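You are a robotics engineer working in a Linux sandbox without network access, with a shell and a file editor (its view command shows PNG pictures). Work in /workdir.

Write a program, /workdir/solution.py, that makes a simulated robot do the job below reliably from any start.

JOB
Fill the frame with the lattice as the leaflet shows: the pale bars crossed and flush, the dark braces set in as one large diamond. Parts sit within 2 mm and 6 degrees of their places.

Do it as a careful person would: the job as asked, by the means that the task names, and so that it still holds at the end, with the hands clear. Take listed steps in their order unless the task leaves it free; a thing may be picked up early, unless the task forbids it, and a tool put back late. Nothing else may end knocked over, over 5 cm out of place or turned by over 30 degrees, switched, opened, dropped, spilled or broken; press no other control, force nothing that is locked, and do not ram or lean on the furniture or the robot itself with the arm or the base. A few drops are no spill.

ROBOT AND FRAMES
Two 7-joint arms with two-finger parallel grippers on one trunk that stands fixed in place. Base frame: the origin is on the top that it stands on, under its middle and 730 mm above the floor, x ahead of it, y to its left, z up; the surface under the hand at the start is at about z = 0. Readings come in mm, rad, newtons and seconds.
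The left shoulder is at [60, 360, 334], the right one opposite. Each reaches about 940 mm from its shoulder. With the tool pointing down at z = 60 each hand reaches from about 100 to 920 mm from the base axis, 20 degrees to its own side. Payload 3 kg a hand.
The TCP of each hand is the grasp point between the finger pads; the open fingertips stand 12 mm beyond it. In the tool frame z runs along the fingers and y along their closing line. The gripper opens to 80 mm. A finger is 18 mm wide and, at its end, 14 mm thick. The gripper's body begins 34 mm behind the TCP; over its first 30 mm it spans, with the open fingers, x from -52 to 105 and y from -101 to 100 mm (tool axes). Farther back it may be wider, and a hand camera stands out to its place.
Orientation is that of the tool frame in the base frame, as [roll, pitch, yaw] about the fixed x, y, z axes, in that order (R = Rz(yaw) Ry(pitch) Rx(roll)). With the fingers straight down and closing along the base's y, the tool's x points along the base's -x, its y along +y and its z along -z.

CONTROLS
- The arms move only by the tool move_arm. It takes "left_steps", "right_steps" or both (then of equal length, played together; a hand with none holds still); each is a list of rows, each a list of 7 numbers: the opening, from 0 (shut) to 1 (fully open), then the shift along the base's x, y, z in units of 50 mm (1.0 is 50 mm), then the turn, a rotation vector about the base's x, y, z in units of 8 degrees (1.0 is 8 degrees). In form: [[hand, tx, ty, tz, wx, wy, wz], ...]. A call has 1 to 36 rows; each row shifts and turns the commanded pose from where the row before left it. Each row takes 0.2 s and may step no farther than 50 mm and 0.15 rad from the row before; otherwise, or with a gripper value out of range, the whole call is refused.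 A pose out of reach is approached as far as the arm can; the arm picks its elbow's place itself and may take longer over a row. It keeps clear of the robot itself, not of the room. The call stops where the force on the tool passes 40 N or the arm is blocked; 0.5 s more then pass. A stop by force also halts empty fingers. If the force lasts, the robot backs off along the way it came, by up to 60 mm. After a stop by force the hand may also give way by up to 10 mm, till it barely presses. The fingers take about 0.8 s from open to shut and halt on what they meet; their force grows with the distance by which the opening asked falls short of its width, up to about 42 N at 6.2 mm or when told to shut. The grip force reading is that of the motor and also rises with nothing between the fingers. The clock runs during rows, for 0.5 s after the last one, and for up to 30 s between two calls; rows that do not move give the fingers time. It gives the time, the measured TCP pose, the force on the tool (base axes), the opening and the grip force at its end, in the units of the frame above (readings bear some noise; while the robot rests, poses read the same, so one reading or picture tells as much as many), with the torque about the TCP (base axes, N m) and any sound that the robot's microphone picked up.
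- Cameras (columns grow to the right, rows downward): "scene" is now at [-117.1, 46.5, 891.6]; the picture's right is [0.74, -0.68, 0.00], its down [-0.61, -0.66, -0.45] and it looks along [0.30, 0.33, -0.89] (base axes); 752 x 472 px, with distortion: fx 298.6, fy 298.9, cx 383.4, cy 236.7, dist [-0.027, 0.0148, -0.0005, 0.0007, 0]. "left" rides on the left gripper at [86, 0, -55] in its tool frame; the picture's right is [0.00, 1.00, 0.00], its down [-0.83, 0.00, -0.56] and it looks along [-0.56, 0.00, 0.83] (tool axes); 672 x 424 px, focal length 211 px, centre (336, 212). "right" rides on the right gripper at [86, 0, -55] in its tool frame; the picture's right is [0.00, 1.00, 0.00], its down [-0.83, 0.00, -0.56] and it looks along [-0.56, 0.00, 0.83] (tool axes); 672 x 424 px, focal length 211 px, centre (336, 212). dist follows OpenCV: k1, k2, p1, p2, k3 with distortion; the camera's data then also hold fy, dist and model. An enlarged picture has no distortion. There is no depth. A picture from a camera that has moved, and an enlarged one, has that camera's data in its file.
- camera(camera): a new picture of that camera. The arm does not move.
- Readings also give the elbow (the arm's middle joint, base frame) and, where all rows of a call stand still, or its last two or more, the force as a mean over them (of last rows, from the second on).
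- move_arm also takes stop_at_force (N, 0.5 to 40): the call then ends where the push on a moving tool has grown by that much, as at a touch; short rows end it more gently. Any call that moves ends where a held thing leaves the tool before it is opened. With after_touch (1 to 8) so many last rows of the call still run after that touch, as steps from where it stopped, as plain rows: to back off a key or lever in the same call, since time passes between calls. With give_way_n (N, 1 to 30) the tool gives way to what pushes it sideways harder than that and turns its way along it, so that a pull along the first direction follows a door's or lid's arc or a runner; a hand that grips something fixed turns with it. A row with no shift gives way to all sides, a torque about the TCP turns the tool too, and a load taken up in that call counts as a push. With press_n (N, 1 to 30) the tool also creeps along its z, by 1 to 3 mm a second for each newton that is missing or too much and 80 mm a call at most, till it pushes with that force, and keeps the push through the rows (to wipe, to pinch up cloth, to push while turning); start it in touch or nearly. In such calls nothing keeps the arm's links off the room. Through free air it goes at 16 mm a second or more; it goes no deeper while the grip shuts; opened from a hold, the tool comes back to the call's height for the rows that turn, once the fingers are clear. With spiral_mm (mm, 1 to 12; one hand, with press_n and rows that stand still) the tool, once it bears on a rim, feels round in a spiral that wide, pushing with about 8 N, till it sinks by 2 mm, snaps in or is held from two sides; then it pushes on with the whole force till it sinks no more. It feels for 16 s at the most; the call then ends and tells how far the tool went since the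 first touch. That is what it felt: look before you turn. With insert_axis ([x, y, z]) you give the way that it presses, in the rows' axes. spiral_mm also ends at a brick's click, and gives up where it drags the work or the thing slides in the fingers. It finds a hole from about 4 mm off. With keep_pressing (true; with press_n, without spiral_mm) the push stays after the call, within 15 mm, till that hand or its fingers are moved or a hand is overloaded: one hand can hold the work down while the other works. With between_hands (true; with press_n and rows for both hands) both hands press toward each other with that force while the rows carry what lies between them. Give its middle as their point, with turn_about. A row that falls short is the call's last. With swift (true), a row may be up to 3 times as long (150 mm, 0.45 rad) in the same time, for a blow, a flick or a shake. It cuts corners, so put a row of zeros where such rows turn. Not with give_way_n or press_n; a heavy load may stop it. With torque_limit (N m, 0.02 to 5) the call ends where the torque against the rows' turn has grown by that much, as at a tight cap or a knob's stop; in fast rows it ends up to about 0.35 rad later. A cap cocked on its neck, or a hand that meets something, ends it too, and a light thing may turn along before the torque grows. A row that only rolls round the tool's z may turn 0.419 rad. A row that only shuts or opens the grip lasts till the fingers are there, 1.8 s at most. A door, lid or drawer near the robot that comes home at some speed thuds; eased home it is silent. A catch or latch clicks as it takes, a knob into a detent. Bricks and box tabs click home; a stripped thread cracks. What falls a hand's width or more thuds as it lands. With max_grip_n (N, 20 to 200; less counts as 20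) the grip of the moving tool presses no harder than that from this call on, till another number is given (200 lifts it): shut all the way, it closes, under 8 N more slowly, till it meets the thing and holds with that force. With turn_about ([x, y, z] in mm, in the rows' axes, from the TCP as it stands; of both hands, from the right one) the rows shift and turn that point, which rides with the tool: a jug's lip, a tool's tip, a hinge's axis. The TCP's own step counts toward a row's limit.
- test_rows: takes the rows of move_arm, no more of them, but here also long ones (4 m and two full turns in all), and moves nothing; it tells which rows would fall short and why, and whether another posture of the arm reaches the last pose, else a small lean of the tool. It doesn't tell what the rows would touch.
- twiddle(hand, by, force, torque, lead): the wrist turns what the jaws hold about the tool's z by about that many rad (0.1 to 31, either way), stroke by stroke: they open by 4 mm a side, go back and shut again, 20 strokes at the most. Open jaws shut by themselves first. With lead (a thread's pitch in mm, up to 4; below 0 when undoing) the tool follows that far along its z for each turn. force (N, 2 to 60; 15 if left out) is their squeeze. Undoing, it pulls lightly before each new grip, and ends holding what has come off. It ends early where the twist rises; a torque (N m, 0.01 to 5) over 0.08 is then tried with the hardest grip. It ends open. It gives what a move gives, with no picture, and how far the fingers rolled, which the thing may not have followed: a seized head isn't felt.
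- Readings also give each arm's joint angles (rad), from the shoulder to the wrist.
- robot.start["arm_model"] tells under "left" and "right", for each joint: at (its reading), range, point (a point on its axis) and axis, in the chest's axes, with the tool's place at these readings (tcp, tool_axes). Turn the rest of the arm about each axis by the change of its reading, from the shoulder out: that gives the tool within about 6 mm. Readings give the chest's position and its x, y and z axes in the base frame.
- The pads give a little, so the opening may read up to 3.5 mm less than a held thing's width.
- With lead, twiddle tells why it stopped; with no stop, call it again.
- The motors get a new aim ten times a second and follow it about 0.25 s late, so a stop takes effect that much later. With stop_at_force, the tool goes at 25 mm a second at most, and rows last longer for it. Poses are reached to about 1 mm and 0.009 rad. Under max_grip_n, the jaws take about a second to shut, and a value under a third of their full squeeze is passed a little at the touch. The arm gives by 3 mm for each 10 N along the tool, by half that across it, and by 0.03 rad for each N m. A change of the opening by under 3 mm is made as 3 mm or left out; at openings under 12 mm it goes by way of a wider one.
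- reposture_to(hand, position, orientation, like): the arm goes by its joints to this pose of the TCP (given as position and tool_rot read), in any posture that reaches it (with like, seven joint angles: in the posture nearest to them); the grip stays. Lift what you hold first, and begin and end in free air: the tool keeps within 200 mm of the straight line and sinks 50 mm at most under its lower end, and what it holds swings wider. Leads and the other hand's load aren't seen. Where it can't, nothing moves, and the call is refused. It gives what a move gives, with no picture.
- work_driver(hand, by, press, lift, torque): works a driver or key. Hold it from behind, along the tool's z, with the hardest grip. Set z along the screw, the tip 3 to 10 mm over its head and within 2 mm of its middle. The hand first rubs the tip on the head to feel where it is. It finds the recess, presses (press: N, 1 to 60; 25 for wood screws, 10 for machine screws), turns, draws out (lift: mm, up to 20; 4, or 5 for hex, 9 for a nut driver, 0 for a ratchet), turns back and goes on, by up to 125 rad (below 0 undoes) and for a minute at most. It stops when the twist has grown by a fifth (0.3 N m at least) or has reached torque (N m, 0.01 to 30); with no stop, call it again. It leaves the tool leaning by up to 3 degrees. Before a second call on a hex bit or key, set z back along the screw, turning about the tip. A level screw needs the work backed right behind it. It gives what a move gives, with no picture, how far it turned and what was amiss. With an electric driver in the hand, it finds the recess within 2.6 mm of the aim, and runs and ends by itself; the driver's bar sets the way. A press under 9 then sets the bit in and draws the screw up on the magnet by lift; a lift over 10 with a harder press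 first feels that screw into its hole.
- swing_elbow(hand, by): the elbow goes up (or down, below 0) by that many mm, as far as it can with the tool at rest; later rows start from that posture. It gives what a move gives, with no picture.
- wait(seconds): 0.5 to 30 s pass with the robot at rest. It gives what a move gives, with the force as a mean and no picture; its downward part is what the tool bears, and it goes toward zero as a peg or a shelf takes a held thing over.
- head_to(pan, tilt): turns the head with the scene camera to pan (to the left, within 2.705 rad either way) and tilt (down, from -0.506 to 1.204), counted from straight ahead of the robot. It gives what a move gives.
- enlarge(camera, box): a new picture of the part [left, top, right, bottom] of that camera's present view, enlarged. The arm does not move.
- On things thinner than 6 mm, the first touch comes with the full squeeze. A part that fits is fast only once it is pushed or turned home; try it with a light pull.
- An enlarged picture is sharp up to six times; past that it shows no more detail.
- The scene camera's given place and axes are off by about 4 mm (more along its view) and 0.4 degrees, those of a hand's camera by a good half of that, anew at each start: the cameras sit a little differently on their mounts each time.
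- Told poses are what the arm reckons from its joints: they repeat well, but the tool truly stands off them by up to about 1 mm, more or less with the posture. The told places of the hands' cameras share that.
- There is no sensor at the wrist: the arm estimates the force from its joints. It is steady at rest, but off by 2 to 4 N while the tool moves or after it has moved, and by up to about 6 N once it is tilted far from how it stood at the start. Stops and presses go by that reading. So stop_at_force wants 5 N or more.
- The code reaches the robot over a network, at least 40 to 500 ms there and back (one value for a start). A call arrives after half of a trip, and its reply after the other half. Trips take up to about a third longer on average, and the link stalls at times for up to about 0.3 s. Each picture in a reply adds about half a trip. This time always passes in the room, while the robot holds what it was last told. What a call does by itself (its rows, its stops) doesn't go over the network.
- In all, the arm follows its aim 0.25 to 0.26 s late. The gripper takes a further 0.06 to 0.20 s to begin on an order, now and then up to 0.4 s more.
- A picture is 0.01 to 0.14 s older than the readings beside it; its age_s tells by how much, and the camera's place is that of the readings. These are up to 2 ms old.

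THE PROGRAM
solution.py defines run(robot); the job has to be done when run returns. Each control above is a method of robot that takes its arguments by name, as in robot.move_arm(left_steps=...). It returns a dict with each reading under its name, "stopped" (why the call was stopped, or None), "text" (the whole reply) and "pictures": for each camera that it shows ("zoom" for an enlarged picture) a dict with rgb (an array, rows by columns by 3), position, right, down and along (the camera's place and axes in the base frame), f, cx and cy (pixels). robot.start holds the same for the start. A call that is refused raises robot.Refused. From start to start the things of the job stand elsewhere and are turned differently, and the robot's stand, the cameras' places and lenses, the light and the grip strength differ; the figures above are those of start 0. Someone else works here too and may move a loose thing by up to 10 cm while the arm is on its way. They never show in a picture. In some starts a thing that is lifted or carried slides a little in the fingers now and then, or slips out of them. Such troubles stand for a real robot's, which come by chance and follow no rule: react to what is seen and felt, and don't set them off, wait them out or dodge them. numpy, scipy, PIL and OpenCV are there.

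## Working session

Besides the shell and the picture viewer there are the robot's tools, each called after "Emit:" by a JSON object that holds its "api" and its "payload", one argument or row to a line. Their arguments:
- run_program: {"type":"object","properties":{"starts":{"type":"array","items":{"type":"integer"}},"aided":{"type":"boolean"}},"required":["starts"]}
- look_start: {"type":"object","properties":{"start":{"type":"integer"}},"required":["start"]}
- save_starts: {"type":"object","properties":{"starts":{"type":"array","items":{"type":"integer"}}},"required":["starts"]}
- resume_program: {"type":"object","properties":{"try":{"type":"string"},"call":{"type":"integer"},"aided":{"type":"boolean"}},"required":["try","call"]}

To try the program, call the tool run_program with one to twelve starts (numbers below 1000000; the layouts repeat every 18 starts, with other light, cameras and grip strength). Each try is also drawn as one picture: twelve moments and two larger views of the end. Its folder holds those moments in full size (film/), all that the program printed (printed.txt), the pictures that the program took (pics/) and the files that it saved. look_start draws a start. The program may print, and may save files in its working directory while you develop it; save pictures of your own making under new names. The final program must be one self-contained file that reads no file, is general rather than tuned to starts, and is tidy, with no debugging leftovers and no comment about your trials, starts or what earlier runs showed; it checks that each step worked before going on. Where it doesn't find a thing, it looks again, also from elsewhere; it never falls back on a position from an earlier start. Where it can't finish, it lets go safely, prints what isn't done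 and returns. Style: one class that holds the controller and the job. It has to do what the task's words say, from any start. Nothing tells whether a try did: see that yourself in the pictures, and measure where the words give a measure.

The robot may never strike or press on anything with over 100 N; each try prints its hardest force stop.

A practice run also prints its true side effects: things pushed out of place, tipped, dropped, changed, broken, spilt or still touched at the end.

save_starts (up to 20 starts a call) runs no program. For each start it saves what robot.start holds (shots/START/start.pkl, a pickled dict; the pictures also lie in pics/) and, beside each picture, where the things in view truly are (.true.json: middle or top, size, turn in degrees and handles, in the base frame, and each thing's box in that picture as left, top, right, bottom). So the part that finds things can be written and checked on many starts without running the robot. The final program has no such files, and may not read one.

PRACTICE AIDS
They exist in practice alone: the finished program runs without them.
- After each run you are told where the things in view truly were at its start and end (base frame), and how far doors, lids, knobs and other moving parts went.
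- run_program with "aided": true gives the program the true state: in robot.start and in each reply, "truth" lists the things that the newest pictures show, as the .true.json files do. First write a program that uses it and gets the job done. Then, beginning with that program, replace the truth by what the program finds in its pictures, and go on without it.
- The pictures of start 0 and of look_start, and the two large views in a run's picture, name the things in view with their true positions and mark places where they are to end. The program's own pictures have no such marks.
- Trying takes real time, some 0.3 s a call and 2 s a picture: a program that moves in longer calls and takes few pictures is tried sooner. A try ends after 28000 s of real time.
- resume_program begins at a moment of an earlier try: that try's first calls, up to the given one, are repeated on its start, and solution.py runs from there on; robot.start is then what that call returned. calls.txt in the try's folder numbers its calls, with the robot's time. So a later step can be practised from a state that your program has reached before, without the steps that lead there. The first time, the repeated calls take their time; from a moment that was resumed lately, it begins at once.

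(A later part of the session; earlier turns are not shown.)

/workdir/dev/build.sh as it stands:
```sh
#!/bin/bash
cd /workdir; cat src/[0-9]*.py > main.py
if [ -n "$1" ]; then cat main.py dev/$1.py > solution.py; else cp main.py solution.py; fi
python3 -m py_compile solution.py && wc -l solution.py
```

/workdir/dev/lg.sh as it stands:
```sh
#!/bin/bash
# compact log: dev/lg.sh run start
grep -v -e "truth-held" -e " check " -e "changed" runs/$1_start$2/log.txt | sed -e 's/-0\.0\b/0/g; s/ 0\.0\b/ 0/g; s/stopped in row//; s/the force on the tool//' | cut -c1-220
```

```bash
cd /workdir; cat src/70_skills.py src/80_job.py src/99_tail.py; cat dev/h_log.py
```

```text
    # ------------------------------------------------------------------ handling

    def lower(self, hand, pose, force, step=4.0):
        """Go down to a pose gently; gives by how much a touch ended it early."""
        self.move(hand, [pose], step=step, stop_at_force=force)
        return self.tool(hand)[2, 3] - pose[2, 3] if self.state["stopped"] else 0.0

    def lift(self, hand, height=HOVER):
        top = shift(z=height) @ self.aim[hand]
        for _ in range(2):
            if self.move(hand, [shift(z=min(6, top[2, 3] - self.aim[hand][2, 3])) @ self.aim[hand], top], step=12.0):
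                return

    def ease_into(self, hand, pose):
        """Come to a pose from a little way off, since the arm leaves out very small moves."""
        return self.move(hand, [shift(z=4) @ pose @ turn(1, 1, 1), pose], step=12.0)

    def look_at(self, hand, part):
        """Refine a part's pose from just above it; False where it is not there, or not lying as was thought."""
        spread = (5, 0.05, 5, 0.05, 4, 0.05) if self.lies_flat(part.pose) else (5, 5, 0.05, 0.05, 0.05, 4)
        slides = np.arange(-24, 25, 8) if part.kind == "bar" else [0]
        view = self.photo(hand, WIDE)
        pose, share = max((self.fit_lengthwise(part.kind, part.pose, slides, [view], spread, reaches)
                           for reaches in ((6, 3, 1.5, 1), (2, 1))), key=lambda fit: fit[1])
        off = unscrew(inverse(part.pose) @ pose)
        self.note("look", part.kind, off, share)
        if share < 0.4 or length(off[:3] * [0.2 if part.kind == "bar" else 1, 1, 1]) > 6:
            return False
        part.pose = pose
        self.draw_parts()
        return True

    def pick(self, plan):
        """Take the planned part and lift it; False where the plan has to be made anew."""
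        hand, part, row = plan.hand, plan.part, [plan.row]
        flat = self.lies_flat(part.pose)
        table = self.grips[part.kind, flat]
        self.gap[hand] = table.gap[plan.row]
        (pose,), *_ = self.grasps(hand, part, row)
        if not self.travel(hand, shift(z=HOVER) @ pose, then=[pose]):
            return False
        part.tries += 1
        if not self.look_at(hand, part):
            self.doubts.append(part.pose[:2, 3])
            raise Surprise(f"a {part.kind} is not where it was")
        (pose,), (cost,), _ = self.grasps(hand, part, row)
        if cost == np.inf:
            part.tries -= 0.7
            return False
        self.missed.append(pose)  # till the part is up
        self.ease_into(hand, shift(z=22) @ pose)
        if self.lower(hand, pose, 8) > 2.5:
            raise Surprise(f"the fingers met something above a {part.kind}")
        self.set_gap(hand, 0.0, 20 if table.width[plan.row] > TALL else 200)
        nominal = inverse(table.grip[plan.row])
        seat = self.seat(part.pose)
        slid = unscrew(inverse(self.tool(hand)) @ seat @ table.approach[plan.row])
        self.held[hand] = SimpleNamespace(kind=part.kind, flat=flat, width=table.width[plan.row], pose=inverse(seat) @ part.pose,
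                                          seat=screw(slid * [1, 0, 1, 0, 1, 0]) @ nominal, square=table.skew[plan.row] == 0)
        self.take_off_map(part)
        self.check_hold(hand)
        self.lift(hand)
        self.missed.pop()
        return True

    def let_go(self, hand, gap):
        self.held[hand] = None
        self.set_gap(hand, gap)

    def set_down(self, hand, places):
        """Stand or lay the held part on a free spot, where it can be taken with a better grip.

        A bar that is the wrong way up for these places is tipped over onto its face.
        """
        held = self.held[hand]
        for _ in range(4):
            pose = self.resting_place(hand, places)
            if pose is not None and self.travel(hand, shift(z=HOVER) @ pose, then=[pose]):
                break
        else:
            raise Surprise(f"there is no way to set down a {held.kind}")
        if not self.suits(held, places[0]):
            self.move(hand, [shift(z=12) @ pose @ held.seat @ turn(x=22) @ inverse(held.seat)], step=12.0, stop_at_force=10)
            self.let_go(hand, 44.0)
            raise Surprise("a bar had to be laid down")
        self.move(hand, [shift(z=12) @ pose], step=12.0, stop_at_force=10)
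        early = self.lower(hand, shift(z=-4) @ pose, 6) - 4
        self.let_go(hand, held.width + 12)
        self.lift(hand)
        if early > 6:
            raise Surprise(f"a {held.kind} was set down on something")
        line = levelled(pose @ held.seat)
        seat = line @ shift(z=self.heights(self.ground, line[:3, 3]) + (THICK if held.flat else TALL) / 2)
        self.parts.append(SimpleNamespace(kind=held.kind, pose=seat @ held.pose, tries=0))
        self.draw_parts()

    def hand_over(self, giver, place):
        """Pass a flat part to the other hand, which takes it by its faces; gives the hand that then holds it."""
        held, taker = self.held[giver], HANDS[giver == "left"]
        for _ in range(4):
            meeting = self.meeting(giver, place)
            if meeting is None:
                break
            give, take, roll = meeting
            self.gap[taker] = 24.0
            if not self.travel(giver, give) or not self.travel(taker, take @ shift(z=-90), then=[take], alone=False):
                continue
            if not self.move(taker, [take @ shift(z=-25), take], step=10.0, stop_at_force=8):
                self.move(taker, [take @ shift(z=-90)])
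                break
            self.set_gap(taker, 0.0)
            if not 2 < self.state[taker + "_finger_gap"] < THICK + 2:
                self.set_gap(taker, 24.0)
                self.move(taker, [take @ shift(z=-90)])
                break
            seat = inverse(take) @ give @ held.seat @ turn(x=roll)
            self.held[taker] = SimpleNamespace(kind=held.kind, flat=False, width=THICK, seat=seat,
                                               pose=turn(x=-roll) @ held.pose, square=False)
            self.let_go(giver, 30.0)
            self.move(giver, [give @ shift(z=-20), give @ shift(z=-90)], step=15.0)
            return taker
        return giver

    def rub(self, hand, start, moves, force=7):
        """Set the shut fingertips on a thing and draw it along under a light push; False where the arm can't."""
        self.gap[hand] = 0.0
        if not self.travel(hand, shift(z=HOVER) @ start, then=[start, moves[-1] @ start]):
            return False
        self.lower(hand, shift(z=6) @ start, 8)
        self.lower(hand, shift(z=-8) @ start, 5, step=1.0)
        touch = self.aim[hand]
        way = [move @ touch for move in moves]
        step = 3.0 if length(way[-1][:3, 3] - touch[:3, 3]) > 25 else 1.2
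        self.move(hand, [touch] * 5 + way, step, press_n=force, insert_axis=[0, 0, -1])
        self.aim[hand], self.readings[hand] = self.tool(hand), 0
        self.note("rub", touch[2, 3] - start[2, 3], self.tool(hand)[:3, 3] - way[-1][:3, 3], self.state[hand + "_force"])
        self.lift(hand)
        return True

    def rub_highest(self, spots, moves):
        """Rub on the highest of these spots that is handy."""
        options = []
        for hand, spot in itertools.product(HANDS, spots):
            starts, cost = self.touches(shift(*spot))
            cost += self.reach(hand, starts, 0.0, 1.0)[1] + self.reach(hand, moves[-1] @ starts, 0.0, 1.0)[1]
            options.append((cost.min() - 2 * spot[2] + 3 * self.parked[hand], hand, starts[cost.argmin()]))
        for cost, hand, start in sorted(options, key=lambda option: option[0])[:6]:
            if cost < np.inf and self.rub(hand, start, moves):
                return

    def shove(self, hand, start, move):
        """Set the shut fingertips down behind a part and push it along; False where the arm can't."""
        self.gap[hand] = 0.0
        if not self.travel(hand, shift(z=HOVER) @ start, then=[start, move @ start]):
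            return False
        self.ease_into(hand, shift(z=22) @ start)
        for _ in range(3 if self.lower(hand, start, 8) < 2.5 else 0):
            if self.move(hand, [move @ start], step=2.0, stop_at_force=9):
                break
        self.note("shove", start[:3, 3], move[:3, 3], self.tool(hand)[:3, 3] - (move @ start)[:3, 3])
        self.lift(hand)
        return True

    def drag(self, parts, places):
        """Slide one of these parts, which no grip can take, out into the open; False where there is no way."""
        for part in parts:
            self.take_off_map(part)
            ways = list(itertools.islice(self.slides(part, places), 4))
            self.parts.append(part)
            self.draw_parts()
            for hand, start, move, pushing in ways:
                if self.shove(hand, start, move) if pushing else self.rub(hand, start, [move], 11):
                    self.slid.append((part.pose[:3, 3], move[:3, 3], pushing))
                    self.doubts.append((move @ part.pose)[:2, 3])
                    self.survey()
                    return True
        return False

    def reseat(self, frame):
        """Draw the frame, which has ridden up on its cleats, back by its high side, and on downhill against the others."""
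        back = shift(*6 * frame[:2, 2] / length(frame[:2, 2])) @ self.frame @ inverse(levelled(frame))
        self.rub_highest(carry(frame, RIM + [0, 0, TOP_Z]), [back])

    def coax(self, place, proud, sweep):
        """Rub the higher half of a bar that has caught towards its low end and from side to side, till it drops in."""
        seat, side = levelled(self.frame @ place.pose), math.copysign(1, proud[1] - proud[0])
        along = side * np.array([0.37, 0.12]) * LENGTH["bar"]
        spots = np.c_[along, [0, 0], TOP_Z + np.mean(proud) + along * (proud[1] - proud[0]) / (0.74 * LENGTH["bar"])]
        moves = [seat @ shift(x * side, y) @ inverse(seat) for x, y in ((-6, 0), (-8, sweep), (-11, -sweep), (-13, 0))]
        self.rub_highest(carry(seat, spots), moves)

    def measure(self, hand, target):
        """From above its place: the frame's pose, and the held part's seat in the hand, out of one picture.

        The part is held back a little, so that its end shows against the floor.
        """
        held = self.held[hand]
        for back in (18, 45, -5) if held.kind == "bar" else (6, 14, -2):
            self.ease_into(hand, target @ shift(-np.sign(held.seat[0, 0]) * back, 0, TALL + 5) @ inverse(held.seat))
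            view = self.photo(hand, AHEAD)
            frame = self.fit_frame(view, self.frame, (3, 3, 0.5, 0.1, 0.1, 1), (30, 15, 8, 4))
            pose, share = self.fit_lengthwise(held.kind, view.tool @ held.seat, (0, -5, 5, -10, 10, -16, 16, -22, 22), [view],
                                              (3, 0.5, 0.2, 0.3, 0.1, 0.4), (3.5, 1.5, 0.8, 0.5), fingers=view.tool)
            end = grid(np.sign(held.seat[0, 0]) * (LENGTH[held.kind] / 2 + np.array([-2.5, 2.5])), [0], (-7, 7))
            within, beyond = np.fmin(*self.sample(view, self.likeness(view, "held"), carry(pose, end)).reshape(2, 2).T)
            self.note("measure", frame is not None and unscrew(inverse(self.frame) @ frame), unscrew(inverse(view.tool @ held.seat) @ pose), within - beyond, share)
            if frame is not None and share > 0.35 and within - beyond > 0.1:
                held.seat = inverse(view.tool) @ pose
                return frame
        raise Surprise(f"the {held.kind} in the hand, or the frame, is not to be made out")

    def beside(self, hand, target):
        """The tool pose that rests the held part on top of the frame beside its place, on the side with more room."""
        held = self.held[hand]
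        sides = [target @ shift(0, side * (12 if held.kind == "bar" else 7), TALL) for side in (-1, 1)]
        return max(sides, key=lambda side: min(length(side[:2, 3] - arm.base) for arm in self.arms.values())) @ inverse(held.seat)

    def level(self, hand, target):
        """Rest the held part on top of the frame, so that it comes to sit level in the fingers.

        Should it slide deeper into them, the next one is rested less firmly.
        """
        held, beside = self.held[hand], self.beside(hand, target)
        self.move(hand, [shift(z=max(14, self.aim[hand][2, 3] - beside[2, 3])) @ beside, shift(z=14) @ beside], step=12.0)
        self.lower(hand, shift(z=-16) @ beside, self.firmness, step=self.firmness / 5.4)
        rest = self.tool(hand) @ held.seat
        deeper = TOP_Z + TALL / 2 - rest[2, 3]
        self.note("level", -deeper, self.state[hand + "_force"], self.firmness)
        if deeper > 3:
            self.firmness = max(0.6 * self.firmness, 6.0)
        if not -7 < deeper < (7 if held.kind == "bar" else 4.5):
            raise Surprise(f"a {held.kind} has slid in the fingers, or the top of the frame is not there")
        held.seat = inverse(self.tool(hand)) @ levelled(rest) @ shift(z=TOP_Z + TALL / 2)

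    def enter(self, hand, target, upper):
        """Lower the held part into its place, as deep as leaves the fingers room to open; False where it catches.

        One end goes in first, and is then slid up to the wall before it, so that the other end clears its own.
        An upper bar that has entered at all stays in, since it may be wedged and would take the frame along.
        """
        held = self.held[hand]
        rise = self.reach(hand, (target @ inverse(held.seat))[None], 15.0, 10.0)[2][0]
        proud = rise + min(rise, 0.8)
        dip = math.degrees(6.2 / LENGTH[held.kind])
        steps = [(-1.3, TALL + 6, dip), (-1.3, TALL - 0.5, dip), (1.2, TALL - 0.5, dip), (1.2, TALL - 3.5, 0),
                 (0.2, max(TALL - 6, proud), 0), (0.2, proud, 0)]
        ways = [np.array([target @ shift(end * along, 0, up - TALL / 2) @ turn(y=end * angle) @ shift(z=TALL / 2)
                          @ inverse(held.seat) for along, up, angle in steps])
                for end in np.sign(held.seat[0, 0]) * np.array([1, -1, 0])]
        poses = next((way for way in ways if self.reach(hand, way[1:2], held.width, 0.0)[1][0] < np.inf), ways[-1])
        self.ease_into(hand, poses[0])
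        self.move(hand, poses[1:], step=2.0, stop_at_force=14)
        early = self.tool(hand)[2, 3] - poses[-1][2, 3]
        self.note("insert", early, unscrew(inverse(poses[-1]) @ self.tool(hand)), self.state[hand + "_force"], proud)
        return early < TALL - 2 if upper else early < 1.6 and self.state[hand + "_force"][2] < 6.5

    def insert(self, hand, places):
        """Set the held part into one of these places and press it flush; False where this grip does not allow that."""
        held = self.held[hand]
        (cost,), ((place, target),) = self.insertions(hand, places, inverse(held.seat)[None])
        if cost == np.inf or held.flat or not held.square or not self.suits(held, place):
            return False
        pose = target @ inverse(held.seat)
        (end,), *_ = self.reach(hand, pose[None], 15.0, 10.0)
        if not self.travel(hand, shift(z=HOVER) @ pose, then=[self.beside(hand, target), end]):
            return False
        place.tries += 1
        inside = inverse(self.frame) @ target
        for _ in range(3):
            self.level(hand, target)
            target = self.measure(hand, target) @ inside
            if self.enter(hand, target, upper=place.step == 3):
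                self.let_go(hand, 15.0)
                self.lift(hand, 30)
                self.press(place, FLUSH)
                return True
            self.lift(hand, 30)
        raise Surprise(f"a {held.kind} does not go into its place")

    def push(self, spots, force):
        """Push with shut fingertips on the first handy one of these spots of the lattice, and then on the rim nearby.

        Gives how much higher than the rim the spot feels, and the rim than it should.
        """
        options = []
        for hand, (rank, spot) in itertools.product(HANDS, enumerate(spots)):
            touches, cost = self.touches(self.frame @ shift(*spot[:2], TOP_Z))
            cost += self.reach(hand, touches, 0.0, 1.0)[1] + 6 * rank + 10 * self.parked[hand]
            cost += np.abs(self.to_polar(hand, touches) - self.to_polar(hand, self.aim[hand][None]))[:, 3] / 60
            ways = (RIM - spot)[:, :2] @ self.frame[:2, :2].T
            for row in np.argsort(cost)[:12]:
                seconds = np.array([shift(*way) @ touches[row] for way in ways])
                total = cost[row] + self.reach(hand, seconds, 0.0, 1.0)[1] + length(ways, axis=1) / 30
                options.append((total.min(), hand, [touches[row], seconds[total.argmin()]]))
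        for cost, hand, pair in sorted(options, key=lambda option: option[0])[:30]:
            self.gap[hand] = 0.0
            if cost < np.inf and self.travel(hand, shift(z=24) @ pair[0], then=[shift(z=-6) @ pose for pose in pair]):
                heights = []
                for touch in pair:
                    self.move(hand, [shift(z=24) @ touch, shift(z=20) @ touch], step=12.0)
                    if not self.lower(hand, shift(z=2) @ touch, force, step=1.5):
                        self.lower(hand, shift(z=-11) @ touch, force, step=0.5)
                    heights.append(self.tool(hand)[2, 3])
                    self.lift(hand, 24)
                self.note("press", heights[0] - heights[1], heights[1] - pair[1][2, 3], hand, cost, pair[0][:2, 3], pair[1][:2, 3])
                return heights[0] - heights[1], heights[1] - pair[1][2, 3]
        raise Surprise("no finger can get at the lattice")

    def press(self, place, tolerance):
        """Push a part home and feel whether it is flush: a bar on both halves, a brace on its middle.

        What has gone in but sticks is coaxed and pushed harder.
        """
        place.done = place.doubted = False
        shares = np.array([0.37, 0.12, -0.12]) * LENGTH[place.kind]
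        halves = [carry(levelled(place.pose), grid(side * shares, [0], [0])) for side in (-1, 1)]
        checks = halves if place.kind == "bar" else [[place.pose[:3, 3]]]
        proud, rim = zip(*(self.push(spots, 10) for spots in checks))
        for sweep in (4, 6, 8) if place.kind == "bar" else [0]:
            if max(proud) > tolerance and min(proud) < TALL - 4:
                if place.kind == "bar":
                    self.coax(place, proud, sweep)
                for spots in halves if place.kind == "brace" else ():
                    self.push(spots, 20)
                proud, rim = zip(*(self.push(spots, 20) for spots in checks))
        if np.abs(proud).max() > tolerance:
            raise Surprise(f"a {place.kind} is not flush")
        place.done = True
        self.draw_ground()
        if max(rim) > RAISED:
            raise Surprise("the frame feels too high")

    def press_fallen(self, places):
        """Press home a loose part that already stands in one of these places; False where there is none."""
        for part, place in itertools.product(self.parts, places):
            off = inverse(self.frame @ place.pose) @ part.pose
            entered = abs(off[2, 3]) + abs(off[2, 0]) * LENGTH[part.kind] / 2 < (9 if part.kind == "bar" else 13)
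            in_place = entered and length(off[:2, 3]) < 3 and abs(off[0, 0]) > 0.99 and abs(off[2, 2]) > 0.97
            if in_place and self.suits(part, place) and place.pressed < 2:
                place.pressed += 1
                self.take_off_map(part)
                self.press(place, FLUSH + 0.6)
                return True
        return False

    # ------------------------------------------------------------------- the job

    def tasks(self, missing):
        """What to try next, as parts with the places of one step: first what lies in the way, then what is due.

        Flat bars are kept for when too few stand the right way up, and the others for when there is none else.
        """
        for part in [part for part in self.parts if self.in_the_way(part)]:
            places = [place for place in missing if self.suits(part, place)] or missing
            yield [part], [place for place in places if place.step == places[0].step]
        due = [place for place in missing if place.step == missing[0].step]
        alike = [part for part in self.parts if part.kind == due[0].kind]
        suited = [part for part in alike if self.suits(part, due[0])]
        standing = [part for part in suited if not self.lies_flat(part.pose)]
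        if len(standing) >= len(due):
            yield standing, due
        yield suited or alike * (len(alike) == sum(place.kind == due[0].kind for place in missing)), due

    def advance(self, missing):
        """Bring one part into its place, or a step nearer to that."""
        if self.press_fallen(missing):
            return
        for parts, places in self.tasks(missing):
            plan = self.plan(parts, places)
            self.note("plan", plan and (plan.hand, plan.part.kind, unscrew(plan.part.pose), plan.row, plan.cost))
            if plan and self.pick(plan):
                hand = self.hand_over(plan.hand, places[0]) if self.held[plan.hand].flat else plan.hand
                if places[0] is not missing[0] or not self.insert(hand, places):
                    self.set_down(hand, places)
            if plan or self.drag(parts, places):
                return
        raise Surprise(f"no {missing[0].kind} is within reach")

    def free_hands(self):
        """Put down whatever is held, on a free spot or else right where it is, and lift the hands off the work."""
        for hand in HANDS:
            held = self.held[hand]
            if held:
                try:
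                    self.lift(hand)
                    self.set_down(hand, [place for place in self.places if self.suits(held, place)])
                except Surprise:
                    if self.held[hand]:
                        self.lower(hand, shift(z=-self.aim[hand][2, 3]) @ self.aim[hand], 6)
                        self.let_go(hand, held.width + 12)
            if not self.parked[hand] and self.aim[hand][2, 3] < 200:
                if self.state[hand + "_finger_gap"] > max(2, self.gap[hand] + 2):
                    self.set_gap(hand, min(self.state[hand + "_finger_gap"] + 10, FULL_GAP))
                self.lift(hand)

    def look_round(self):
        """Find the frame, unless it is known, and then the parts."""
        self.free_hands()
        uncalibrated = [hand for hand in HANDS if hand not in self.tint]
        if self.overview is None or uncalibrated:
            for hand in HANDS:
                self.park(hand)
            self.find_frame()
            for hand in uncalibrated:
                self.calibrate(hand)
        self.survey()

    def work(self):
        """Do the leaflet's steps in their order, and look round anew after each surprise."""
        idle, fewest, informed, inspected = 0, len(self.places), False, False
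        while idle < PATIENCE:
            missing = [place for place in self.places if not place.done]
            doubted = [place for place in self.places if place.doubted]
            idle, fewest = (0, len(missing)) if len(missing) < fewest else (idle + 1, fewest)
            try:
                if not informed:
                    self.look_round()
                    informed = True
                elif doubted and not any(self.in_the_way(part) for part in self.parts):
                    self.press(doubted[0], FLUSH + 0.6)
                elif missing:
                    self.advance(missing)
                elif inspected:
                    return
                else:
                    self.inspect()
                    inspected = True
            except Exception as trouble:
                print(f"Looking again: {trouble}.")
                informed = inspected = False

    def run(self):
        try:
            self.work()
        finally:
            with contextlib.suppress(Surprise, self.robot.Refused):
                self.free_hands()
                for hand in HANDS:
                    self.park(hand)
        missing = [place.kind for place in self.places if not place.done]
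        print(f"Not done: {missing.count('bar')} bars and {missing.count('brace')} braces are not in." if missing else "Done.")

def run(robot):
    LatticeJob(robot).run()

import pickle, builtins, traceback, time as _time
np.set_printoptions(suppress=True,precision=1,linewidth=200)
_log=open("log.txt","w")
def print(*a,**k):
    builtins.print(*a,file=_log,flush=True)
    e=__import__('sys').exc_info()[1]
    if e is not None and not isinstance(e,Surprise) and str(a[0]).startswith('Looking'): builtins.print('Traceback',traceback.format_exc()[-900:],file=_log,flush=True); builtins.print('EXC',repr(e)[:200])
    if a and str(a[0]).startswith(("Done","Not done","Traceback")): builtins.print(*a)
class Dev(LatticeJob):
    n=0; truth=[]
    def note(self,*v):
        if v[0] in LENGTH or v[0]=='check' and not v[2]: return
        def f(x):
            if isinstance(x,(float,np.floating)): return '%.2f'%x
            if isinstance(x,(tuple,list)): return '('+' '.join(f(y) for y in x)+')'
            if isinstance(x,np.ndarray): return '['+' '.join('%.1f'%y for y in x.ravel())+']'
            return str(x)
        print('%4.0f #%d'%(self.state['time'],self.n),*[f(x) for x in v])
    def photo(self,hand,box=None):
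        r=self.robot.camera(camera=hand) if box is None else self.robot.enlarge(camera=hand,box=box)
        p=list(r['pictures'].values())[0]; self.n+=1; self.truth=r.get('truth') or []
        ok,jpg=cv2.imencode('.png',p['rgb'])
        pickle.dump(dict(hand=hand,pic={**p,'rgb':None},png=jpg,truth=r.get('truth'),tool=self.tool(hand),
             job={k:getattr(self,k) for k in ('frame','parts','leaflet_foot','mount','tint','held','places')}),open('v%03d.pkl'%self.n,'wb'))
        return self.as_view(hand,p,self.tool(hand))
    def near(self,P):
        T=[t for t in self.truth if t['name'] in('notched bar','pointed brace')]
        if T:
            t=min(T,key=lambda t:length(t['centre']-P)); return (np.array(t['centre'])-P,t['yaw'],t['tilt'])
    def measure(self,hand,t):
        r=super().measure(hand,t)
        if self.truth: self.note('   truth-held',self.near((self.tool(hand)@self.held[hand].seat)[:3,3]))
        return r
    def survey(self):
        super().survey(); self.note('survey',[sum(p.kind==k for p in self.parts) for k in LENGTH],unscrew(self.frame))
    def travel(self,hand,goal,*a,**k):
        r=super().travel(hand,goal,*a,**k)
        if not r: self.note('REFUSED',hand,unscrew(goal))
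        return r
    def move(self,hand,poses,*a,**k):
        r=super().move(hand,poses,*a,**k)
        if not r: self.note('   stop',hand,str(self.state['stopped']).replace('the force on the tool','F').replace('stopped in ','')[:150 if 'force on' not in str(self.state['stopped']) else 34],self.tool(hand)[:3,3]-poses[-1][:3,3],self.state[hand+'_force'])
        return r
    def set_down(self,hand,places):
        super().set_down(hand,places); self.note('set_down',hand,self.parts[-1].pose[:3,3])
    def hand_over(self,giver,place):
        r=super().hand_over(giver,place); self.note('hand_over',giver,r); return r
def run(robot):
    try: Dev(robot).run()
    except Exception: print(traceback.format_exc())
```

```bash
cd /workdir; dev/build.sh h_log
```

```text
1675 solution.py
```

Emit:
{"api": "run_program", "payload": {
  "starts": [121,175,193,153,171,189]
}}

```text
start 121: the program ran to its end; ended at 1263 s after 701 calls; force stops 0; side effects: none; picture: runs/044_start121/film.png
truly, at the start (base frame, mm): notched bar middle [242.0, 620.0, 19.0], turned -90.0 degrees; notched bar middle [284.0, 620.0, 19.0], turned -90.0 degrees; notched bar middle [326.0, 620.0, 19.0], turned -90.0 degrees; notched bar middle [368.0, 620.0, 19.0], turned -90.0 degrees; notched bar middle [410.0, 620.0, 19.0], turned -90.0 degrees; pointed brace middle [429.0, 67.0, 19.0], turned -45.0 degrees; pointed brace middle [482.0, 367.0, 3.0], turned -107.0 degrees; pointed brace middle [445.0, 176.0, 19.0], turned 23.0 degrees; pointed brace middle [308.0, 212.0, 19.0], turned 164.0 degrees; pointed brace middle [151.0, 12.0, 19.0], turned -146.0 degrees; pointed brace middle [185.0, 116.0, 19.0], turned 176.0 degrees; pointed brace middle [166.0,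 79.0, 19.0], turned 148.0 degrees; pointed brace middle [288.0, 80.0, 19.0], turned 143.0 degrees; lattice panel leaflet middle [593.0, 377.0, 133.0], turned -89.0 degrees; lattice frame middle [293.0, 350.0, 20.0], turned -90.0 degrees; lattice panel parts board middle [305.0, 350.0, 8.0], turned -90.0 degrees
truly, at the end (base frame, mm): notched bar middle [247.0, 350.0, 22.0], turned -90.0 degrees; notched bar middle [293.0, 350.0, 22.0], turned 90.0 degrees; notched bar middle [339.0, 350.0, 22.0], turned -90.0 degrees; notched bar middle [293.0, 303.0, 22.0], turned -180.0 degrees; notched bar middle [293.0, 350.0, 22.0], turned 180.0 degrees; notched bar middle [293.0, 396.0, 22.0], turned -180.0 degrees; pointed brace middle [316.0, 280.0, 22.0], turned -135.0 degrees; pointed brace middle [224.0, 327.0, 22.0], turned 135.0 degrees; pointed brace middle [362.0, 327.0, 22.0], turned 45.0 degrees; pointed brace middle [316.0, 419.0, 22.0], turned 135.0 degrees; pointed brace middle [224.0, 373.0, 22.0], turned -135.0 degrees; pointed brace middle [270.0, 280.0, 22.0], turned 135.0 degrees; pointed brace middle [270.0, 419.0, 22.0], turned -135.0 degrees; pointed brace middle [362.0, 373.0, 22.0], turned 135.0 degrees
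Done.

start 175: the program ran to its end; ended at 1395 s after 679 calls; force stops 2, the hardest at 40 N; side effects: none; picture: runs/044_start175/film.png
truly, at the start (base frame, mm): notched bar middle [284.0, 620.0, 19.0], turned -90.0 degrees; notched bar middle [326.0, 620.0, 19.0], turned -90.0 degrees; notched bar middle [368.0, 620.0, 19.0], turned -90.0 degrees; notched bar middle [410.0, 620.0, 19.0], turned -90.0 degrees; pointed brace middle [429.0, 67.0, 19.0], turned -45.0 degrees; pointed brace middle [482.0, 367.0, 3.0], turned -107.0 degrees; pointed brace middle [445.0, 176.0, 19.0], turned 23.0 degrees; pointed brace middle [308.0, 212.0, 19.0], turned 164.0 degrees; pointed brace middle [151.0, 12.0, 19.0], turned -146.0 degrees; pointed brace middle [185.0, 116.0, 19.0], turned 176.0 degrees; pointed brace middle [166.0, 79.0, 19.0], turned 148.0 degrees; pointed brace middle [288.0, 80.0, 19.0], turned 143.0 degrees; lattice panel leaflet middle [593.0, 377.0, 133.0], turned -89.0 degrees; lattice frame middle [293.0, 350.0, 20.0], turned -90.0 degrees; lattice panel parts board middle [305.0, 350.0, 8.0], turned -90.0 degrees
truly, at the end (base frame, mm): notched bar middle [247.0, 350.0, 22.0], turned -90.0 degrees; notched bar middle [294.0, 350.0, 22.0], turned 90.0 degrees; notched bar middle [340.0, 350.0, 22.0], turned -90.0 degrees; notched bar middle [294.0, 304.0, 22.0], turned -180.0 degrees; notched bar middle [293.0, 350.0, 22.0], turned -180.0 degrees; notched bar middle [293.0, 397.0, 22.0], turned -180.0 degrees; pointed brace middle [317.0, 281.0, 22.0], turned 45.0 degrees; pointed brace middle [225.0, 327.0, 22.0], turned -45.0 degrees; pointed brace middle [363.0, 327.0, 22.0], turned 45.0 degrees; pointed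 brace middle [316.0, 420.0, 22.0], turned 135.0 degrees; pointed brace middle [224.0, 373.0, 22.0], turned -135.0 degrees; pointed brace middle [271.0, 281.0, 22.0], turned 135.0 degrees; pointed brace middle [270.0, 419.0, 22.0], turned -135.0 degrees; pointed brace middle [363.0, 374.0, 22.0], turned 135.0 degrees
Done.

start 193: the program ran to its end; ended at 1419 s after 696 calls; force stops 0; side effects: none; picture: runs/044_start193/film.png
truly, at the start (base frame, mm): notched bar middle [284.0, 620.0, 19.0], turned -90.0 degrees; notched bar middle [326.0, 620.0, 19.0], turned -90.0 degrees; notched bar middle [368.0, 620.0, 19.0], turned -90.0 degrees; notched bar middle [410.0, 620.0, 19.0], turned -90.0 degrees; pointed brace middle [429.0, 67.0, 19.0], turned -45.0 degrees; pointed brace middle [482.0, 367.0, 3.0], turned -107.0 degrees; pointed brace middle [445.0, 176.0, 19.0], turned 23.0 degrees; pointed brace middle [308.0, 212.0, 19.0], turned 164.0 degrees; pointed brace middle [151.0, 12.0, 19.0], turned -146.0 degrees; pointed brace middle [185.0, 116.0, 19.0], turned 176.0 degrees; pointed brace middle [166.0, 79.0, 19.0], turned 148.0 degrees; pointed brace middle [288.0, 80.0, 19.0], turned 143.0 degrees; lattice panel leaflet middle [593.0, 377.0, 133.0], turned -89.0 degrees; lattice frame middle [293.0, 350.0, 20.0], turned -90.0 degrees; lattice panel parts board middle [305.0, 350.0, 8.0], turned -90.0 degrees
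truly, at the end (base frame, mm): notched bar middle [247.0, 350.0, 22.0], turned -90.0 degrees; notched bar middle [293.0, 350.0, 22.0], turned 90.0 degrees; notched bar middle [340.0, 350.0, 22.0], turned -90.0 degrees; notched bar middle [294.0, 304.0, 22.0], turned -180.0 degrees; notched bar middle [293.0, 350.0, 22.0], turned -180.0 degrees; notched bar middle [293.0, 396.0, 22.0], turned -180.0 degrees; pointed brace middle [317.0, 281.0, 22.0], turned -135.0 degrees; pointed brace middle [224.0, 327.0, 22.0], turned 135.0 degrees; pointed brace middle [363.0, 327.0, 22.0], turned 46.0 degrees; pointed brace middle [316.0, 419.0, 22.0], turned 135.0 degrees; pointed brace middle [224.0, 373.0, 22.0], turned -135.0 degrees; pointed brace middle [271.0, 281.0, 22.0], turned 136.0 degrees; pointed brace middle [270.0, 419.0, 22.0], turned -135.0 degrees; pointed brace middle [363.0, 373.0, 22.0], turned 135.0 degrees
Done.

start 153: the program ran to its end; ended at 1426 s after 777 calls; force stops 1, the hardest at 40 N; side effects: none; picture: runs/044_start153/film.png
truly, at the start (base frame, mm): notched bar middle [334.0, 520.0, 19.0], turned -90.0 degrees; notched bar middle [376.0, 520.0, 19.0], turned -90.0 degrees; notched bar middle [418.0, 520.0, 19.0], turned -90.0 degrees; notched bar middle [460.0, 520.0, 19.0], turned -90.0 degrees; pointed brace middle [237.0, 64.0, 19.0], turned -70.0 degrees; pointed brace middle [490.0, 229.0, 19.0], turned 96.0 degrees; pointed brace middle [381.0, 45.0, 19.0], turned -90.0 degrees; pointed brace middle [518.0, 29.0, 8.0], turned 79.0 degrees; pointed brace middle [390.0, -138.0, 19.0], turned 77.0 degrees; pointed brace middle [479.0, -125.0, 19.0], turned 168.0 degrees; pointed brace middle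 [337.0, -39.0, 19.0], turned -13.0 degrees; pointed brace middle [339.0, -88.0, 19.0], turned -9.0 degrees; lattice panel leaflet middle [628.0, 321.0, 133.0], turned -91.0 degrees; lattice frame middle [343.0, 250.0, 20.0], turned -90.0 degrees; lattice panel parts board middle [355.0, 250.0, 8.0], turned -90.0 degrees
truly, at the end (base frame, mm): notched bar middle [343.0, 250.0, 22.0], turned -90.0 degrees; notched bar middle [390.0, 250.0, 22.0], turned -90.0 degrees; notched bar middle [297.0, 250.0, 22.0], turned -90.0 degrees; notched bar middle [343.0, 250.0, 22.0], turned -180.0 degrees; notched bar middle [344.0, 203.0, 22.0], turned -180.0 degrees; notched bar middle [343.0, 296.0, 22.0], turned -180.0 degrees; pointed brace middle [366.0, 319.0, 22.0], turned -45.0 degrees; pointed brace middle [275.0, 227.0, 22.0], turned 135.0 degrees; pointed brace middle [413.0, 273.0, 22.0], turned -45.0 degrees; pointed brace middle [367.0, 181.0, 22.0], turned 44.0 degrees; pointed brace middle [320.0, 319.0, 22.0], turned 45.0 degrees; pointed brace middle [321.0, 180.0, 22.0], turned -45.0 degrees; pointed brace middle [274.0, 273.0, 22.0], turned -135.0 degrees; pointed brace middle [413.0, 227.0, 22.0], turned 46.0 degrees
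Done.

start 171: the program ran to its end; ended at 1496 s after 810 calls; force stops 2, the hardest at 40 N; side effects: none; picture: runs/044_start171/film.png
truly, at the start (base frame, mm): notched bar middle [250.0, 520.0, 19.0], turned -90.0 degrees; notched bar middle [334.0, 520.0, 19.0], turned -90.0 degrees; notched bar middle [376.0, 520.0, 19.0], turned -90.0 degrees; notched bar middle [418.0, 520.0, 19.0], turned -90.0 degrees; notched bar middle [460.0, 520.0, 19.0], turned -90.0 degrees; pointed brace middle [237.0, 64.0, 19.0], turned -70.0 degrees; pointed brace middle [490.0, 229.0, 19.0], turned 96.0 degrees; pointed brace middle [381.0, 45.0, 19.0], turned -90.0 degrees; pointed brace middle [518.0, 29.0, 8.0], turned 79.0 degrees; pointed brace middle [390.0, -138.0, 19.0], turned 77.0 degrees; pointed brace middle [479.0, -125.0, 19.0], turned 168.0 degrees; pointed brace middle [337.0, -39.0, 19.0], turned -14.0 degrees; pointed brace middle [339.0, -88.0, 19.0], turned -9.0 degrees; lattice panel leaflet middle [628.0, 320.0, 133.0], turned -91.0 degrees; lattice frame middle [343.0, 250.0, 20.0], turned -90.0 degrees; lattice panel parts board middle [355.0, 250.0, 8.0], turned -90.0 degrees
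truly, at the end (base frame, mm): notched bar middle [303.0, 136.0, 21.0], turned -90.0 degrees; notched bar middle [257.0, 136.0, 21.0], turned 90.0 degrees; notched bar middle [349.0, 137.0, 21.0], turned -90.0 degrees; notched bar middle [303.0, 137.0, 21.0], turned -180.0 degrees; notched bar middle [303.0, 183.0, 21.0], turned -180.0 degrees; notched bar middle [303.0, 90.0, 21.0], turned -180.0 degrees; pointed brace middle [373.0, 160.0, 21.0], turned -45.0 degrees; pointed brace middle [326.0, 206.0, 21.0], turned 135.0 degrees; pointed brace middle [233.0, 159.0, 21.0], turned -135.0 degrees; pointed brace middle [280.0, 206.0, 21.0], turned 46.0 degrees; pointed brace middle [280.0, 67.0, 21.0], turned 135.0 degrees; pointed brace middle [372.0, 114.0, 21.0], turned -135.0 degrees; pointed brace middle [326.0, 67.0, 21.0], turned -135.0 degrees; pointed brace middle [234.0, 113.0, 21.0], turned 135.0 degrees
Done.

start 189: the program ran to its end; ended at 1130 s after 643 calls; force stops 0; side effects: none; picture: runs/044_start189/film.png
truly, at the start (base frame, mm): notched bar middle [334.0, 520.0, 19.0], turned -90.0 degrees; notched bar middle [376.0, 520.0, 19.0], turned -90.0 degrees; notched bar middle [418.0, 520.0, 19.0], turned -90.0 degrees; notched bar middle [460.0, 520.0, 19.0], turned -90.0 degrees; pointed brace middle [237.0, 64.0, 19.0], turned -70.0 degrees; pointed brace middle [490.0, 229.0, 19.0], turned 96.0 degrees; pointed brace middle [381.0, 45.0, 19.0], turned -90.0 degrees; pointed brace middle [518.0, 29.0, 8.0], turned 79.0 degrees; pointed brace middle [390.0, -138.0, 19.0], turned 77.0 degrees; pointed brace middle [479.0, -125.0, 19.0], turned 168.0 degrees; pointed brace middle [337.0, -39.0, 19.0],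 turned -14.0 degrees; pointed brace middle [339.0, -88.0, 19.0], turned -9.0 degrees; lattice panel leaflet middle [628.0, 320.0, 133.0], turned -91.0 degrees; lattice frame middle [343.0, 250.0, 20.0], turned -90.0 degrees; lattice panel parts board middle [355.0, 250.0, 8.0], turned -90.0 degrees
truly, at the end (base frame, mm): notched bar middle [344.0, 250.0, 22.0], turned -90.0 degrees; notched bar middle [298.0, 250.0, 22.0], turned 90.0 degrees; notched bar middle [390.0, 250.0, 22.0], turned -90.0 degrees; notched bar middle [344.0, 250.0, 22.0], turned -180.0 degrees; notched bar middle [344.0, 203.0, 22.0], turned -180.0 degrees; notched bar middle [344.0, 296.0, 22.0], turned 180.0 degrees; pointed brace middle [367.0, 319.0, 22.0], turned -45.0 degrees; pointed brace middle [275.0, 226.0, 22.0], turned -45.0 degrees; pointed brace middle [413.0, 273.0, 22.0], turned -45.0 degrees; pointed brace middle [367.0, 180.0, 22.0], turned 45.0 degrees; pointed brace middle [320.0, 319.0, 22.0], turned 46.0 degrees; pointed brace middle [321.0, 180.0, 22.0], turned -45.0 degrees; pointed brace middle [274.0, 273.0, 22.0], turned -135.0 degrees; pointed brace middle [413.0, 227.0, 22.0], turned 45.0 degrees
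Done.
```

```bash
cd /workdir; dev/lg.sh 044 171 | cut -c1-200 | head -150
```

```text
  92 #17 frame [-0.6 -0.2 -0.1 -0.1 -0.1 0]
  92 #17 survey (6 8) [343.3 250.5 0 0 0 0.1]
  92 #17 plan (left bar [333.6 520.1 18.9 0 0 90.0] 305 2.12)
 112 #18 look bar [0.8 0 0 0 0 0.1] 0.92
 125 #18 level -0.36 (-3.30 -0.30 0.70) 16.00
 126 #19 measure [-0.9 0.1 0 0 0 -0.1] [-0.3 0.1 0 0 0 0.1] 0.79 1.00
 132 #19 insert 0.24 [-0.5 -0.3 -0.2 0.1 0.1 -0.1] (-3.70 0.90 0.60) 0.00
 155 #19 press 0.30 -0.70 left 2.38 [389.7 179.9] [412.9 152.6]
 174 #19 press 0.20 -0.48 left 3.22 [387.7 327.7] [410.8 355.1]
 174 #19 plan (left bar [249.7 520.2 18.9 0 0 90.0] 1025 3.56)
 178 #20 look bar [1.0 -0.1 0 0 0 0] 0.93
 192 #20 level -0.36 (-3.60 -0.20 0.50) 16.00
 193 #21 measure [-1.3 0.2 -0.2 -0.1 0.1 -0.1] [0.0 -0.1 0 0 0 0] 0.93 1.00
 198 #21 insert 0.08 [-0.1 0.1 0 -0.2 0.1 -0.3] (-3.80 -0.60 1.10) 0.00
 221 #21 press 0.10 -0.48 left 2.98 [345.2 186.3] [368.3 159.0]
 241 #21 press -0.20 -0.19 left 4.49 [339.8 324.6] [362.9 351.9]
 241 #21 plan None
 255 #21    stop left row 8 (left hand): the arm was blocked (arm near the robot's body); the commanded pose is now the measured one [84.5 -44.8 1.3] (-3.00 1.70 0.10)
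Looking again: the left arm was held up on its way.
 256 #21    stop left None [0.3 -0.4 -34.1] (-1.80 1.40 0.00)
 257 #21    stop left None [0.2 -0.5 -33.3] (-1.60 1.80 0.10)
 290 #29 frame [-1.0 -0.3 0.3 0.1 -0.2 0]
 290 #29 survey (4 8) [343.3 250.5 0 0 0 0.1]
 290 #29 plan None
 320 #29 REFUSED left [182.2 568.1 63.4 -37.4 166.1 3.3]
 333 #29 rub 0.19 [2.3 -0.9 -0.4] (2.80 -0.80 11.40)
 337 #29    stop left row 2 (left hand): the arm was blocked (arm near the robot's body); the commanded pose is now the measured one [-251.6 11.9 -170.1] (-1.10 0.60 -0.20)
Looking again: the left arm was held up on its way.
 339 #29    stop left None [-0.2 -0.1 -19.9] (-2.00 2.00 -0.80)
 339 #29    stop left None [-0.1 0.1 -19.8] (-1.90 2.30 -0.50)
 382 #39 frame [-1.1 -0.2 0.4 -0.1 -0.3 0]
 382 #39 survey (4 8) [343.3 250.5 0 0 0 0.1]
 382 #39 plan (left bar [155.7 536.6 2.8 -71.3 -66.0 65.9] 1115 47.52)
 408 #40 look bar [-1.1 0 -0.2 0 0 0] 0.93
 438 #40 hand_over left right
 454 #40 set_down right [318.7 0.4 19.0]
 454 #40 plan (right bar [318.7 0.4 19.0 0 0 180.0] 125 1.90)
 456 #41 look bar [-1.6 -1.4 0 0 0 -0.2] 0.87
 470 #41 level -0.05 (1.50 0.60 0.20) 16.00
 471 #42 measure [-0.8 0 0.1 0 -0.1 0] [0.9 0 0 0 0 0] 0.78 0.99
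 476 #42 insert 0.91 [0.7 0.1 -0.9 0 -0.3 -0.2] (0.90 -0.30 1.40) 0.00
 500 #42 press 0.10 -0.30 right 2.98 [297.2 179.7] [274.1 152.4]
 522 #42 press 0.10 -0.20 right 4.91 [297.0 321.1] [273.8 348.4]
 522 #42 plan (left bar [417.5 520.2 19.0 -127.3 -127.2 0] 305 1.45)
 536 #43 look bar [0.5 0.2 0 0 0 -0.1] 0.99
 546 #43 lost 0.00 5.00 [379.6 221.2 76.3]
Looking again: the left hand does not hold its bar.
 587 #53 frame [-41.9 -114.0 -0.2 0.1 -0.1 0.1]
 587 #53 survey (3 8) [301.6 136.4 0 0 0 0.2]
 587 #53 plan (left bar [418.3 407.0 19.0 -127.1 -127.4 0] 305 1.50)
 608 #54 look bar [1.1 0.3 0 0 0 -0.1] 0.99
 622 #54 level 0.17 (-2.30 0.10 -0.40) 16.00
 623 #55 measure [0.0 0.3 0 0.1 0.3 0] [-0.7 0.2 0 0 0 0.1] 0.81 0.79
 628 #55 insert 0.05 [-0.3 0.4 0 0 0.3 0.2] (-1.80 1.30 -0.30) 0.00
 651 #55 press 0.10 -0.48 left 3.36 [224.6 91.7] [197.3 68.5]
 672 #55 press 0.00 -0.60 left 2.31 [372.5 90.4] [399.9 67.4]
 672 #55 plan (left bar [334.7 406.8 19.0 -127.1 -127.4 0] 665 2.52)
 677 #56 look bar [1.4 -0.1 0 0 0 -0.1] 0.99
 690 #56 level -0.21 (-1.30 1.70 0.40) 16.00
 692 #57 measure [0.4 -0.1 0 0 0.3 -0.1] [-0.6 0.2 0 0 0 0.1] 0.81 0.70
 697 #57 insert 0.51 [-0.5 0.4 -0.4 -0.1 -0.2 -0.1] (-1.20 1.10 -0.30) 0.00
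 718 #57    stop left row 10 (left hand): F passed its l [1.1 -0.8 10.7] (-1.10 0.90 -1.40)
 719 #57 press -0.20 -0.29 left 4.34 [226.3 137.4] [199.0 114.2]
 740 #57 press 0.30 -0.70 left 2.40 [372.3 136.7] [399.7 113.7]
 740 #57 plan (left bar [435.4 258.6 15.3 -88.1 1.8 2.4] 1080 46.31)
 746 #58 look bar [0.3 0 0.7 0 -0.1 0] 0.82
 779 #58 hand_over left right
 796 #58 set_down right [352.5 -113.4 19.0]
 796 #58 plan (right bar [352.5 -113.4 19.0 0 -180.0 0] 10 1.71)
 803 #59 look bar [-0.6 0.3 0 0 0 0.3] 0.96
 819 #59 level -0.12 (0.60 -0.60 0.40) 16.00
 821 #60 measure [0.9 0.2 0 -0.1 -0.1 -0.1] [1.6 0.3 0 -0.1 0 0] 0.78 0.84
 826 #60 insert 0.35 [-0.2 0.6 -0.3 -0.1 0.1 0] (1.60 -1.30 1.80) 0.00
 849 #60 press -0.10 -0.20 right 2.88 [230.8 182.4] [203.6 159.2]
 871 #60 press 0.00 -0.20 right 3.47 [372.2 182.9] [399.6 159.9]
 871 #60 plan (left brace [197.2 -48.7 19.0 0 0 109.7] 280 1.04)
 884 #61 look brace [1.1 0.1 0 0 0 -0.1] 0.89
 897 #61 level -0.30 (-1.60 1.20 0.20) 16.00
 898 #62 measure [-0.4 0.5 0.2 -0.1 0.1 -0.1] [0.0 0 0 0 0 0.1] 0.66 1.00
 902 #62 insert 0.28 [-0.2 -0.1 -0.3 0 -0.1 0] (-1.10 1.30 -0.20) 9.25
 925 #62 press 0.00 -0.48 left 2.16 [366.1 164.6] [394.8 164.7]
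 925 #62 plan (right brace [340.8 -68.1 19.0 0 0 89.8] 0 1.30)
 936 #63 look brace [1.2 -0.3 0 0 0 -0.2] 0.85
 949 #63 level -0.30 (1.20 -0.10 0.80) 16.00
 950 #64 measure [0.5 1.2 0.3 0 0 0] [0.2 0 0 0 0 0] 0.77 0.95
 955 #64 insert 0.17 [-0.2 0.2 -0.2 0.1 -0.4 -0.1] (2.70 0.60 0.40) 7.81
 978 #64 press -0.30 0.00 right 2.46 [232.2 159.3] [203.6 159.2]
 978 #64 plan (left brace [449.0 116.3 19.0 0 0 96.1] 504 1.58)
 991 #65 look brace [-0.1 0 0 0 0 -0.1] 0.95
1003 #65 level -0.62 (-1.30 0.00 0.90) 16.00
1004 #66 measure [-0.1 0.3 -0.3 0 0 -0.1] [0.1 -0.2 0 0 0 0] 0.57 1.00
1009 #66 insert -0.08 [-0.3 0 0 -0.2 -0.1 -0.1] (0.70 1.00 0.10) 8.82
1031 #66 press 0.00 -0.39 left 3.36 [321.1 209.3] [321.0 237.9]
1031 #66 plan (right brace [517.5 28.8 8.0 0 0 78.9] 0 2.04)
1042 #67 look brace [1.0 -0.6 0 0 0 0.3] 0.94
1055 #67 level 0.30 (1.00 0.50 -0.10) 16.00
1056 #68 measure [0.7 0.9 0.1 -0.1 -0.1 0] [0.8 0 0 0 0 0] 0.83 0.98
1060 #68 insert -0.19 [0.3 -0.5 0.2 -0.2 -0.1 -0.3] (1.30 -0.50 1.20) 8.19
1084 #68 press -0.20 -0.10 right 3.17 [278.3 205.7] [278.2 234.4]
1084 #68 plan (right brace [351.2 -250.0 19.0 0 0 77.6] 224 1.75)
1089 #69 look brace [-0.9 0.4 0 0 0 0] 0.87
1102 #69 level -0.61 (2.40 -0.20 0.90) 16.00
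1103 #70 measure [0.5 -0.3 0.8 0.1 0 0] [-0.3 -0.2 0 0.1 0 0] 0.66 0.99
1108 #70 insert -0.18 [-0.1 0.1 0.2 -0.1 0.2 0.1] (1.10 -1.20 0.40) 8.51
1130 #70 press -0.20 0.00 right 2.02 [278.8 67.0] [278.9 38.4]
1130 #70 plan (right brace [441.9 -227.7 13.5 12.7 121.0 121.0] 698 47.21)
1136 #71 look brace [0.2 0 0.4 0 -0.2 0] 0.97
1163 #71 hand_over right left
1180 #71 set_down left [227.5 -113.8 19.0]
1180 #71 plan (left brace [227.5 -113.8 19.0 0 0 -30.0] 0 1.17)
1183 #72 look brace [2.0 0.1 0 0 0 0.2] 0.97
1198 #72 level -0.70 (-2.30 1.50 -0.20) 16.00
1199 #73 measure [0.2 -0.9 0.2 0.1 0.1 -0.1] [1.1 -0.1 0 -0.1 0 0.1] 0.83 0.98
1203 #73 insert -0.75 [-0.4 -0.4 0.7 -0.2 -0.2 -0.2] (-1.70 -0.20 -0.40) 9.37
1225 #73 press -0.10 0.10 left 2.02 [371.1 113.6] [399.7 113.7]
1225 #73 plan (left brace [299.6 -143.0 13.5 14.1 120.2 120.2] 26 69.13)
1230 #74 look brace [0.8 0 -0.2 0 -0.4 0] 0.98
1238 #74 hand_over left left
1246 #74 set_down left [302.5 -113.6 13.5]
1246 #74 plan (right brace [302.5 -113.6 13.5 0 127.3 127.3] 698 47.19)
1258 #75 look brace [-0.1 0 1.0 0 0 0] 0.96
1285 #75 hand_over right left
1303 #75 set_down left [252.5 -113.7 19.0]
1303 #75 plan (left brace [252.5 -113.7 19.0 0 0 0] 56 1.20)
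1309 #76 look brace [1.7 -0.7 0 0 0 0.3] 0.98
1322 #76 level -0.40 (-2.00 2.00 -0.30) 16.00
1323 #77 measure [0.9 0.4 0.7 0 0.1 -0.2] [-0.3 0.3 0 0.1 0 0.1] 0.84 0.99
1327 #77 insert -0.47 [0.2 0.2 0.5 0.1 -0.1 0.1] (-2.00 1.60 1.30) 8.45
1346 #77    stop left row 8 (left hand): F passed its li [0.4 0.3 11.1] (-3.40 2.10 -1.70)
1348 #77 press -0.20 0.10 left 2.04 [325.0 67.1] [325.1 38.5]
1348 #77 plan (left brace [301.5 -195.9 13.5 90.0 0.7 0.7] 82 69.39)
1351 #78 look brace [-1.3 0 0.2 0 -0.2 0] 0.91
1358 #78 hand_over left left
1367 #78 set_down left [302.5 -113.6 13.5]
1367 #78 plan (right brace [302.5 -113.6 13.5 90.0 0 0] 638 47.19)
1379 #79 look brace [0.7 0 -0.2 0 0.2 0] 0.96
1405 #79 hand_over right left
1422 #79 set_down left [302.2 -13.6 19.0]
1422 #79 plan (right brace [302.2 -13.6 19.0 -46.6 -173.9 0] 0 1.12)
1436 #80 look brace [-0.5 0.6 0 0 0 -0.3] 0.92
1448 #80 level -0.10 (1.20 -0.40 1.90) 16.00
1450 #81 measure [1.7 0.9 0.5 0.1 -0.1 -0.1] [0.4 -0.5 0 0 0 0.1] 0.94 0.96
1454 #81 insert -0.23 [0.1 -0.4 0.2 -0.2 0 -0.1] (0.80 -1.20 0.90) 8.35
1476 #81 press 0.10 -0.20 right 2.16 [232.3 113.1] [203.7 113.0]
1489 #83 frame [1.2 0.2 0 0 0.1 0]
Done.
```

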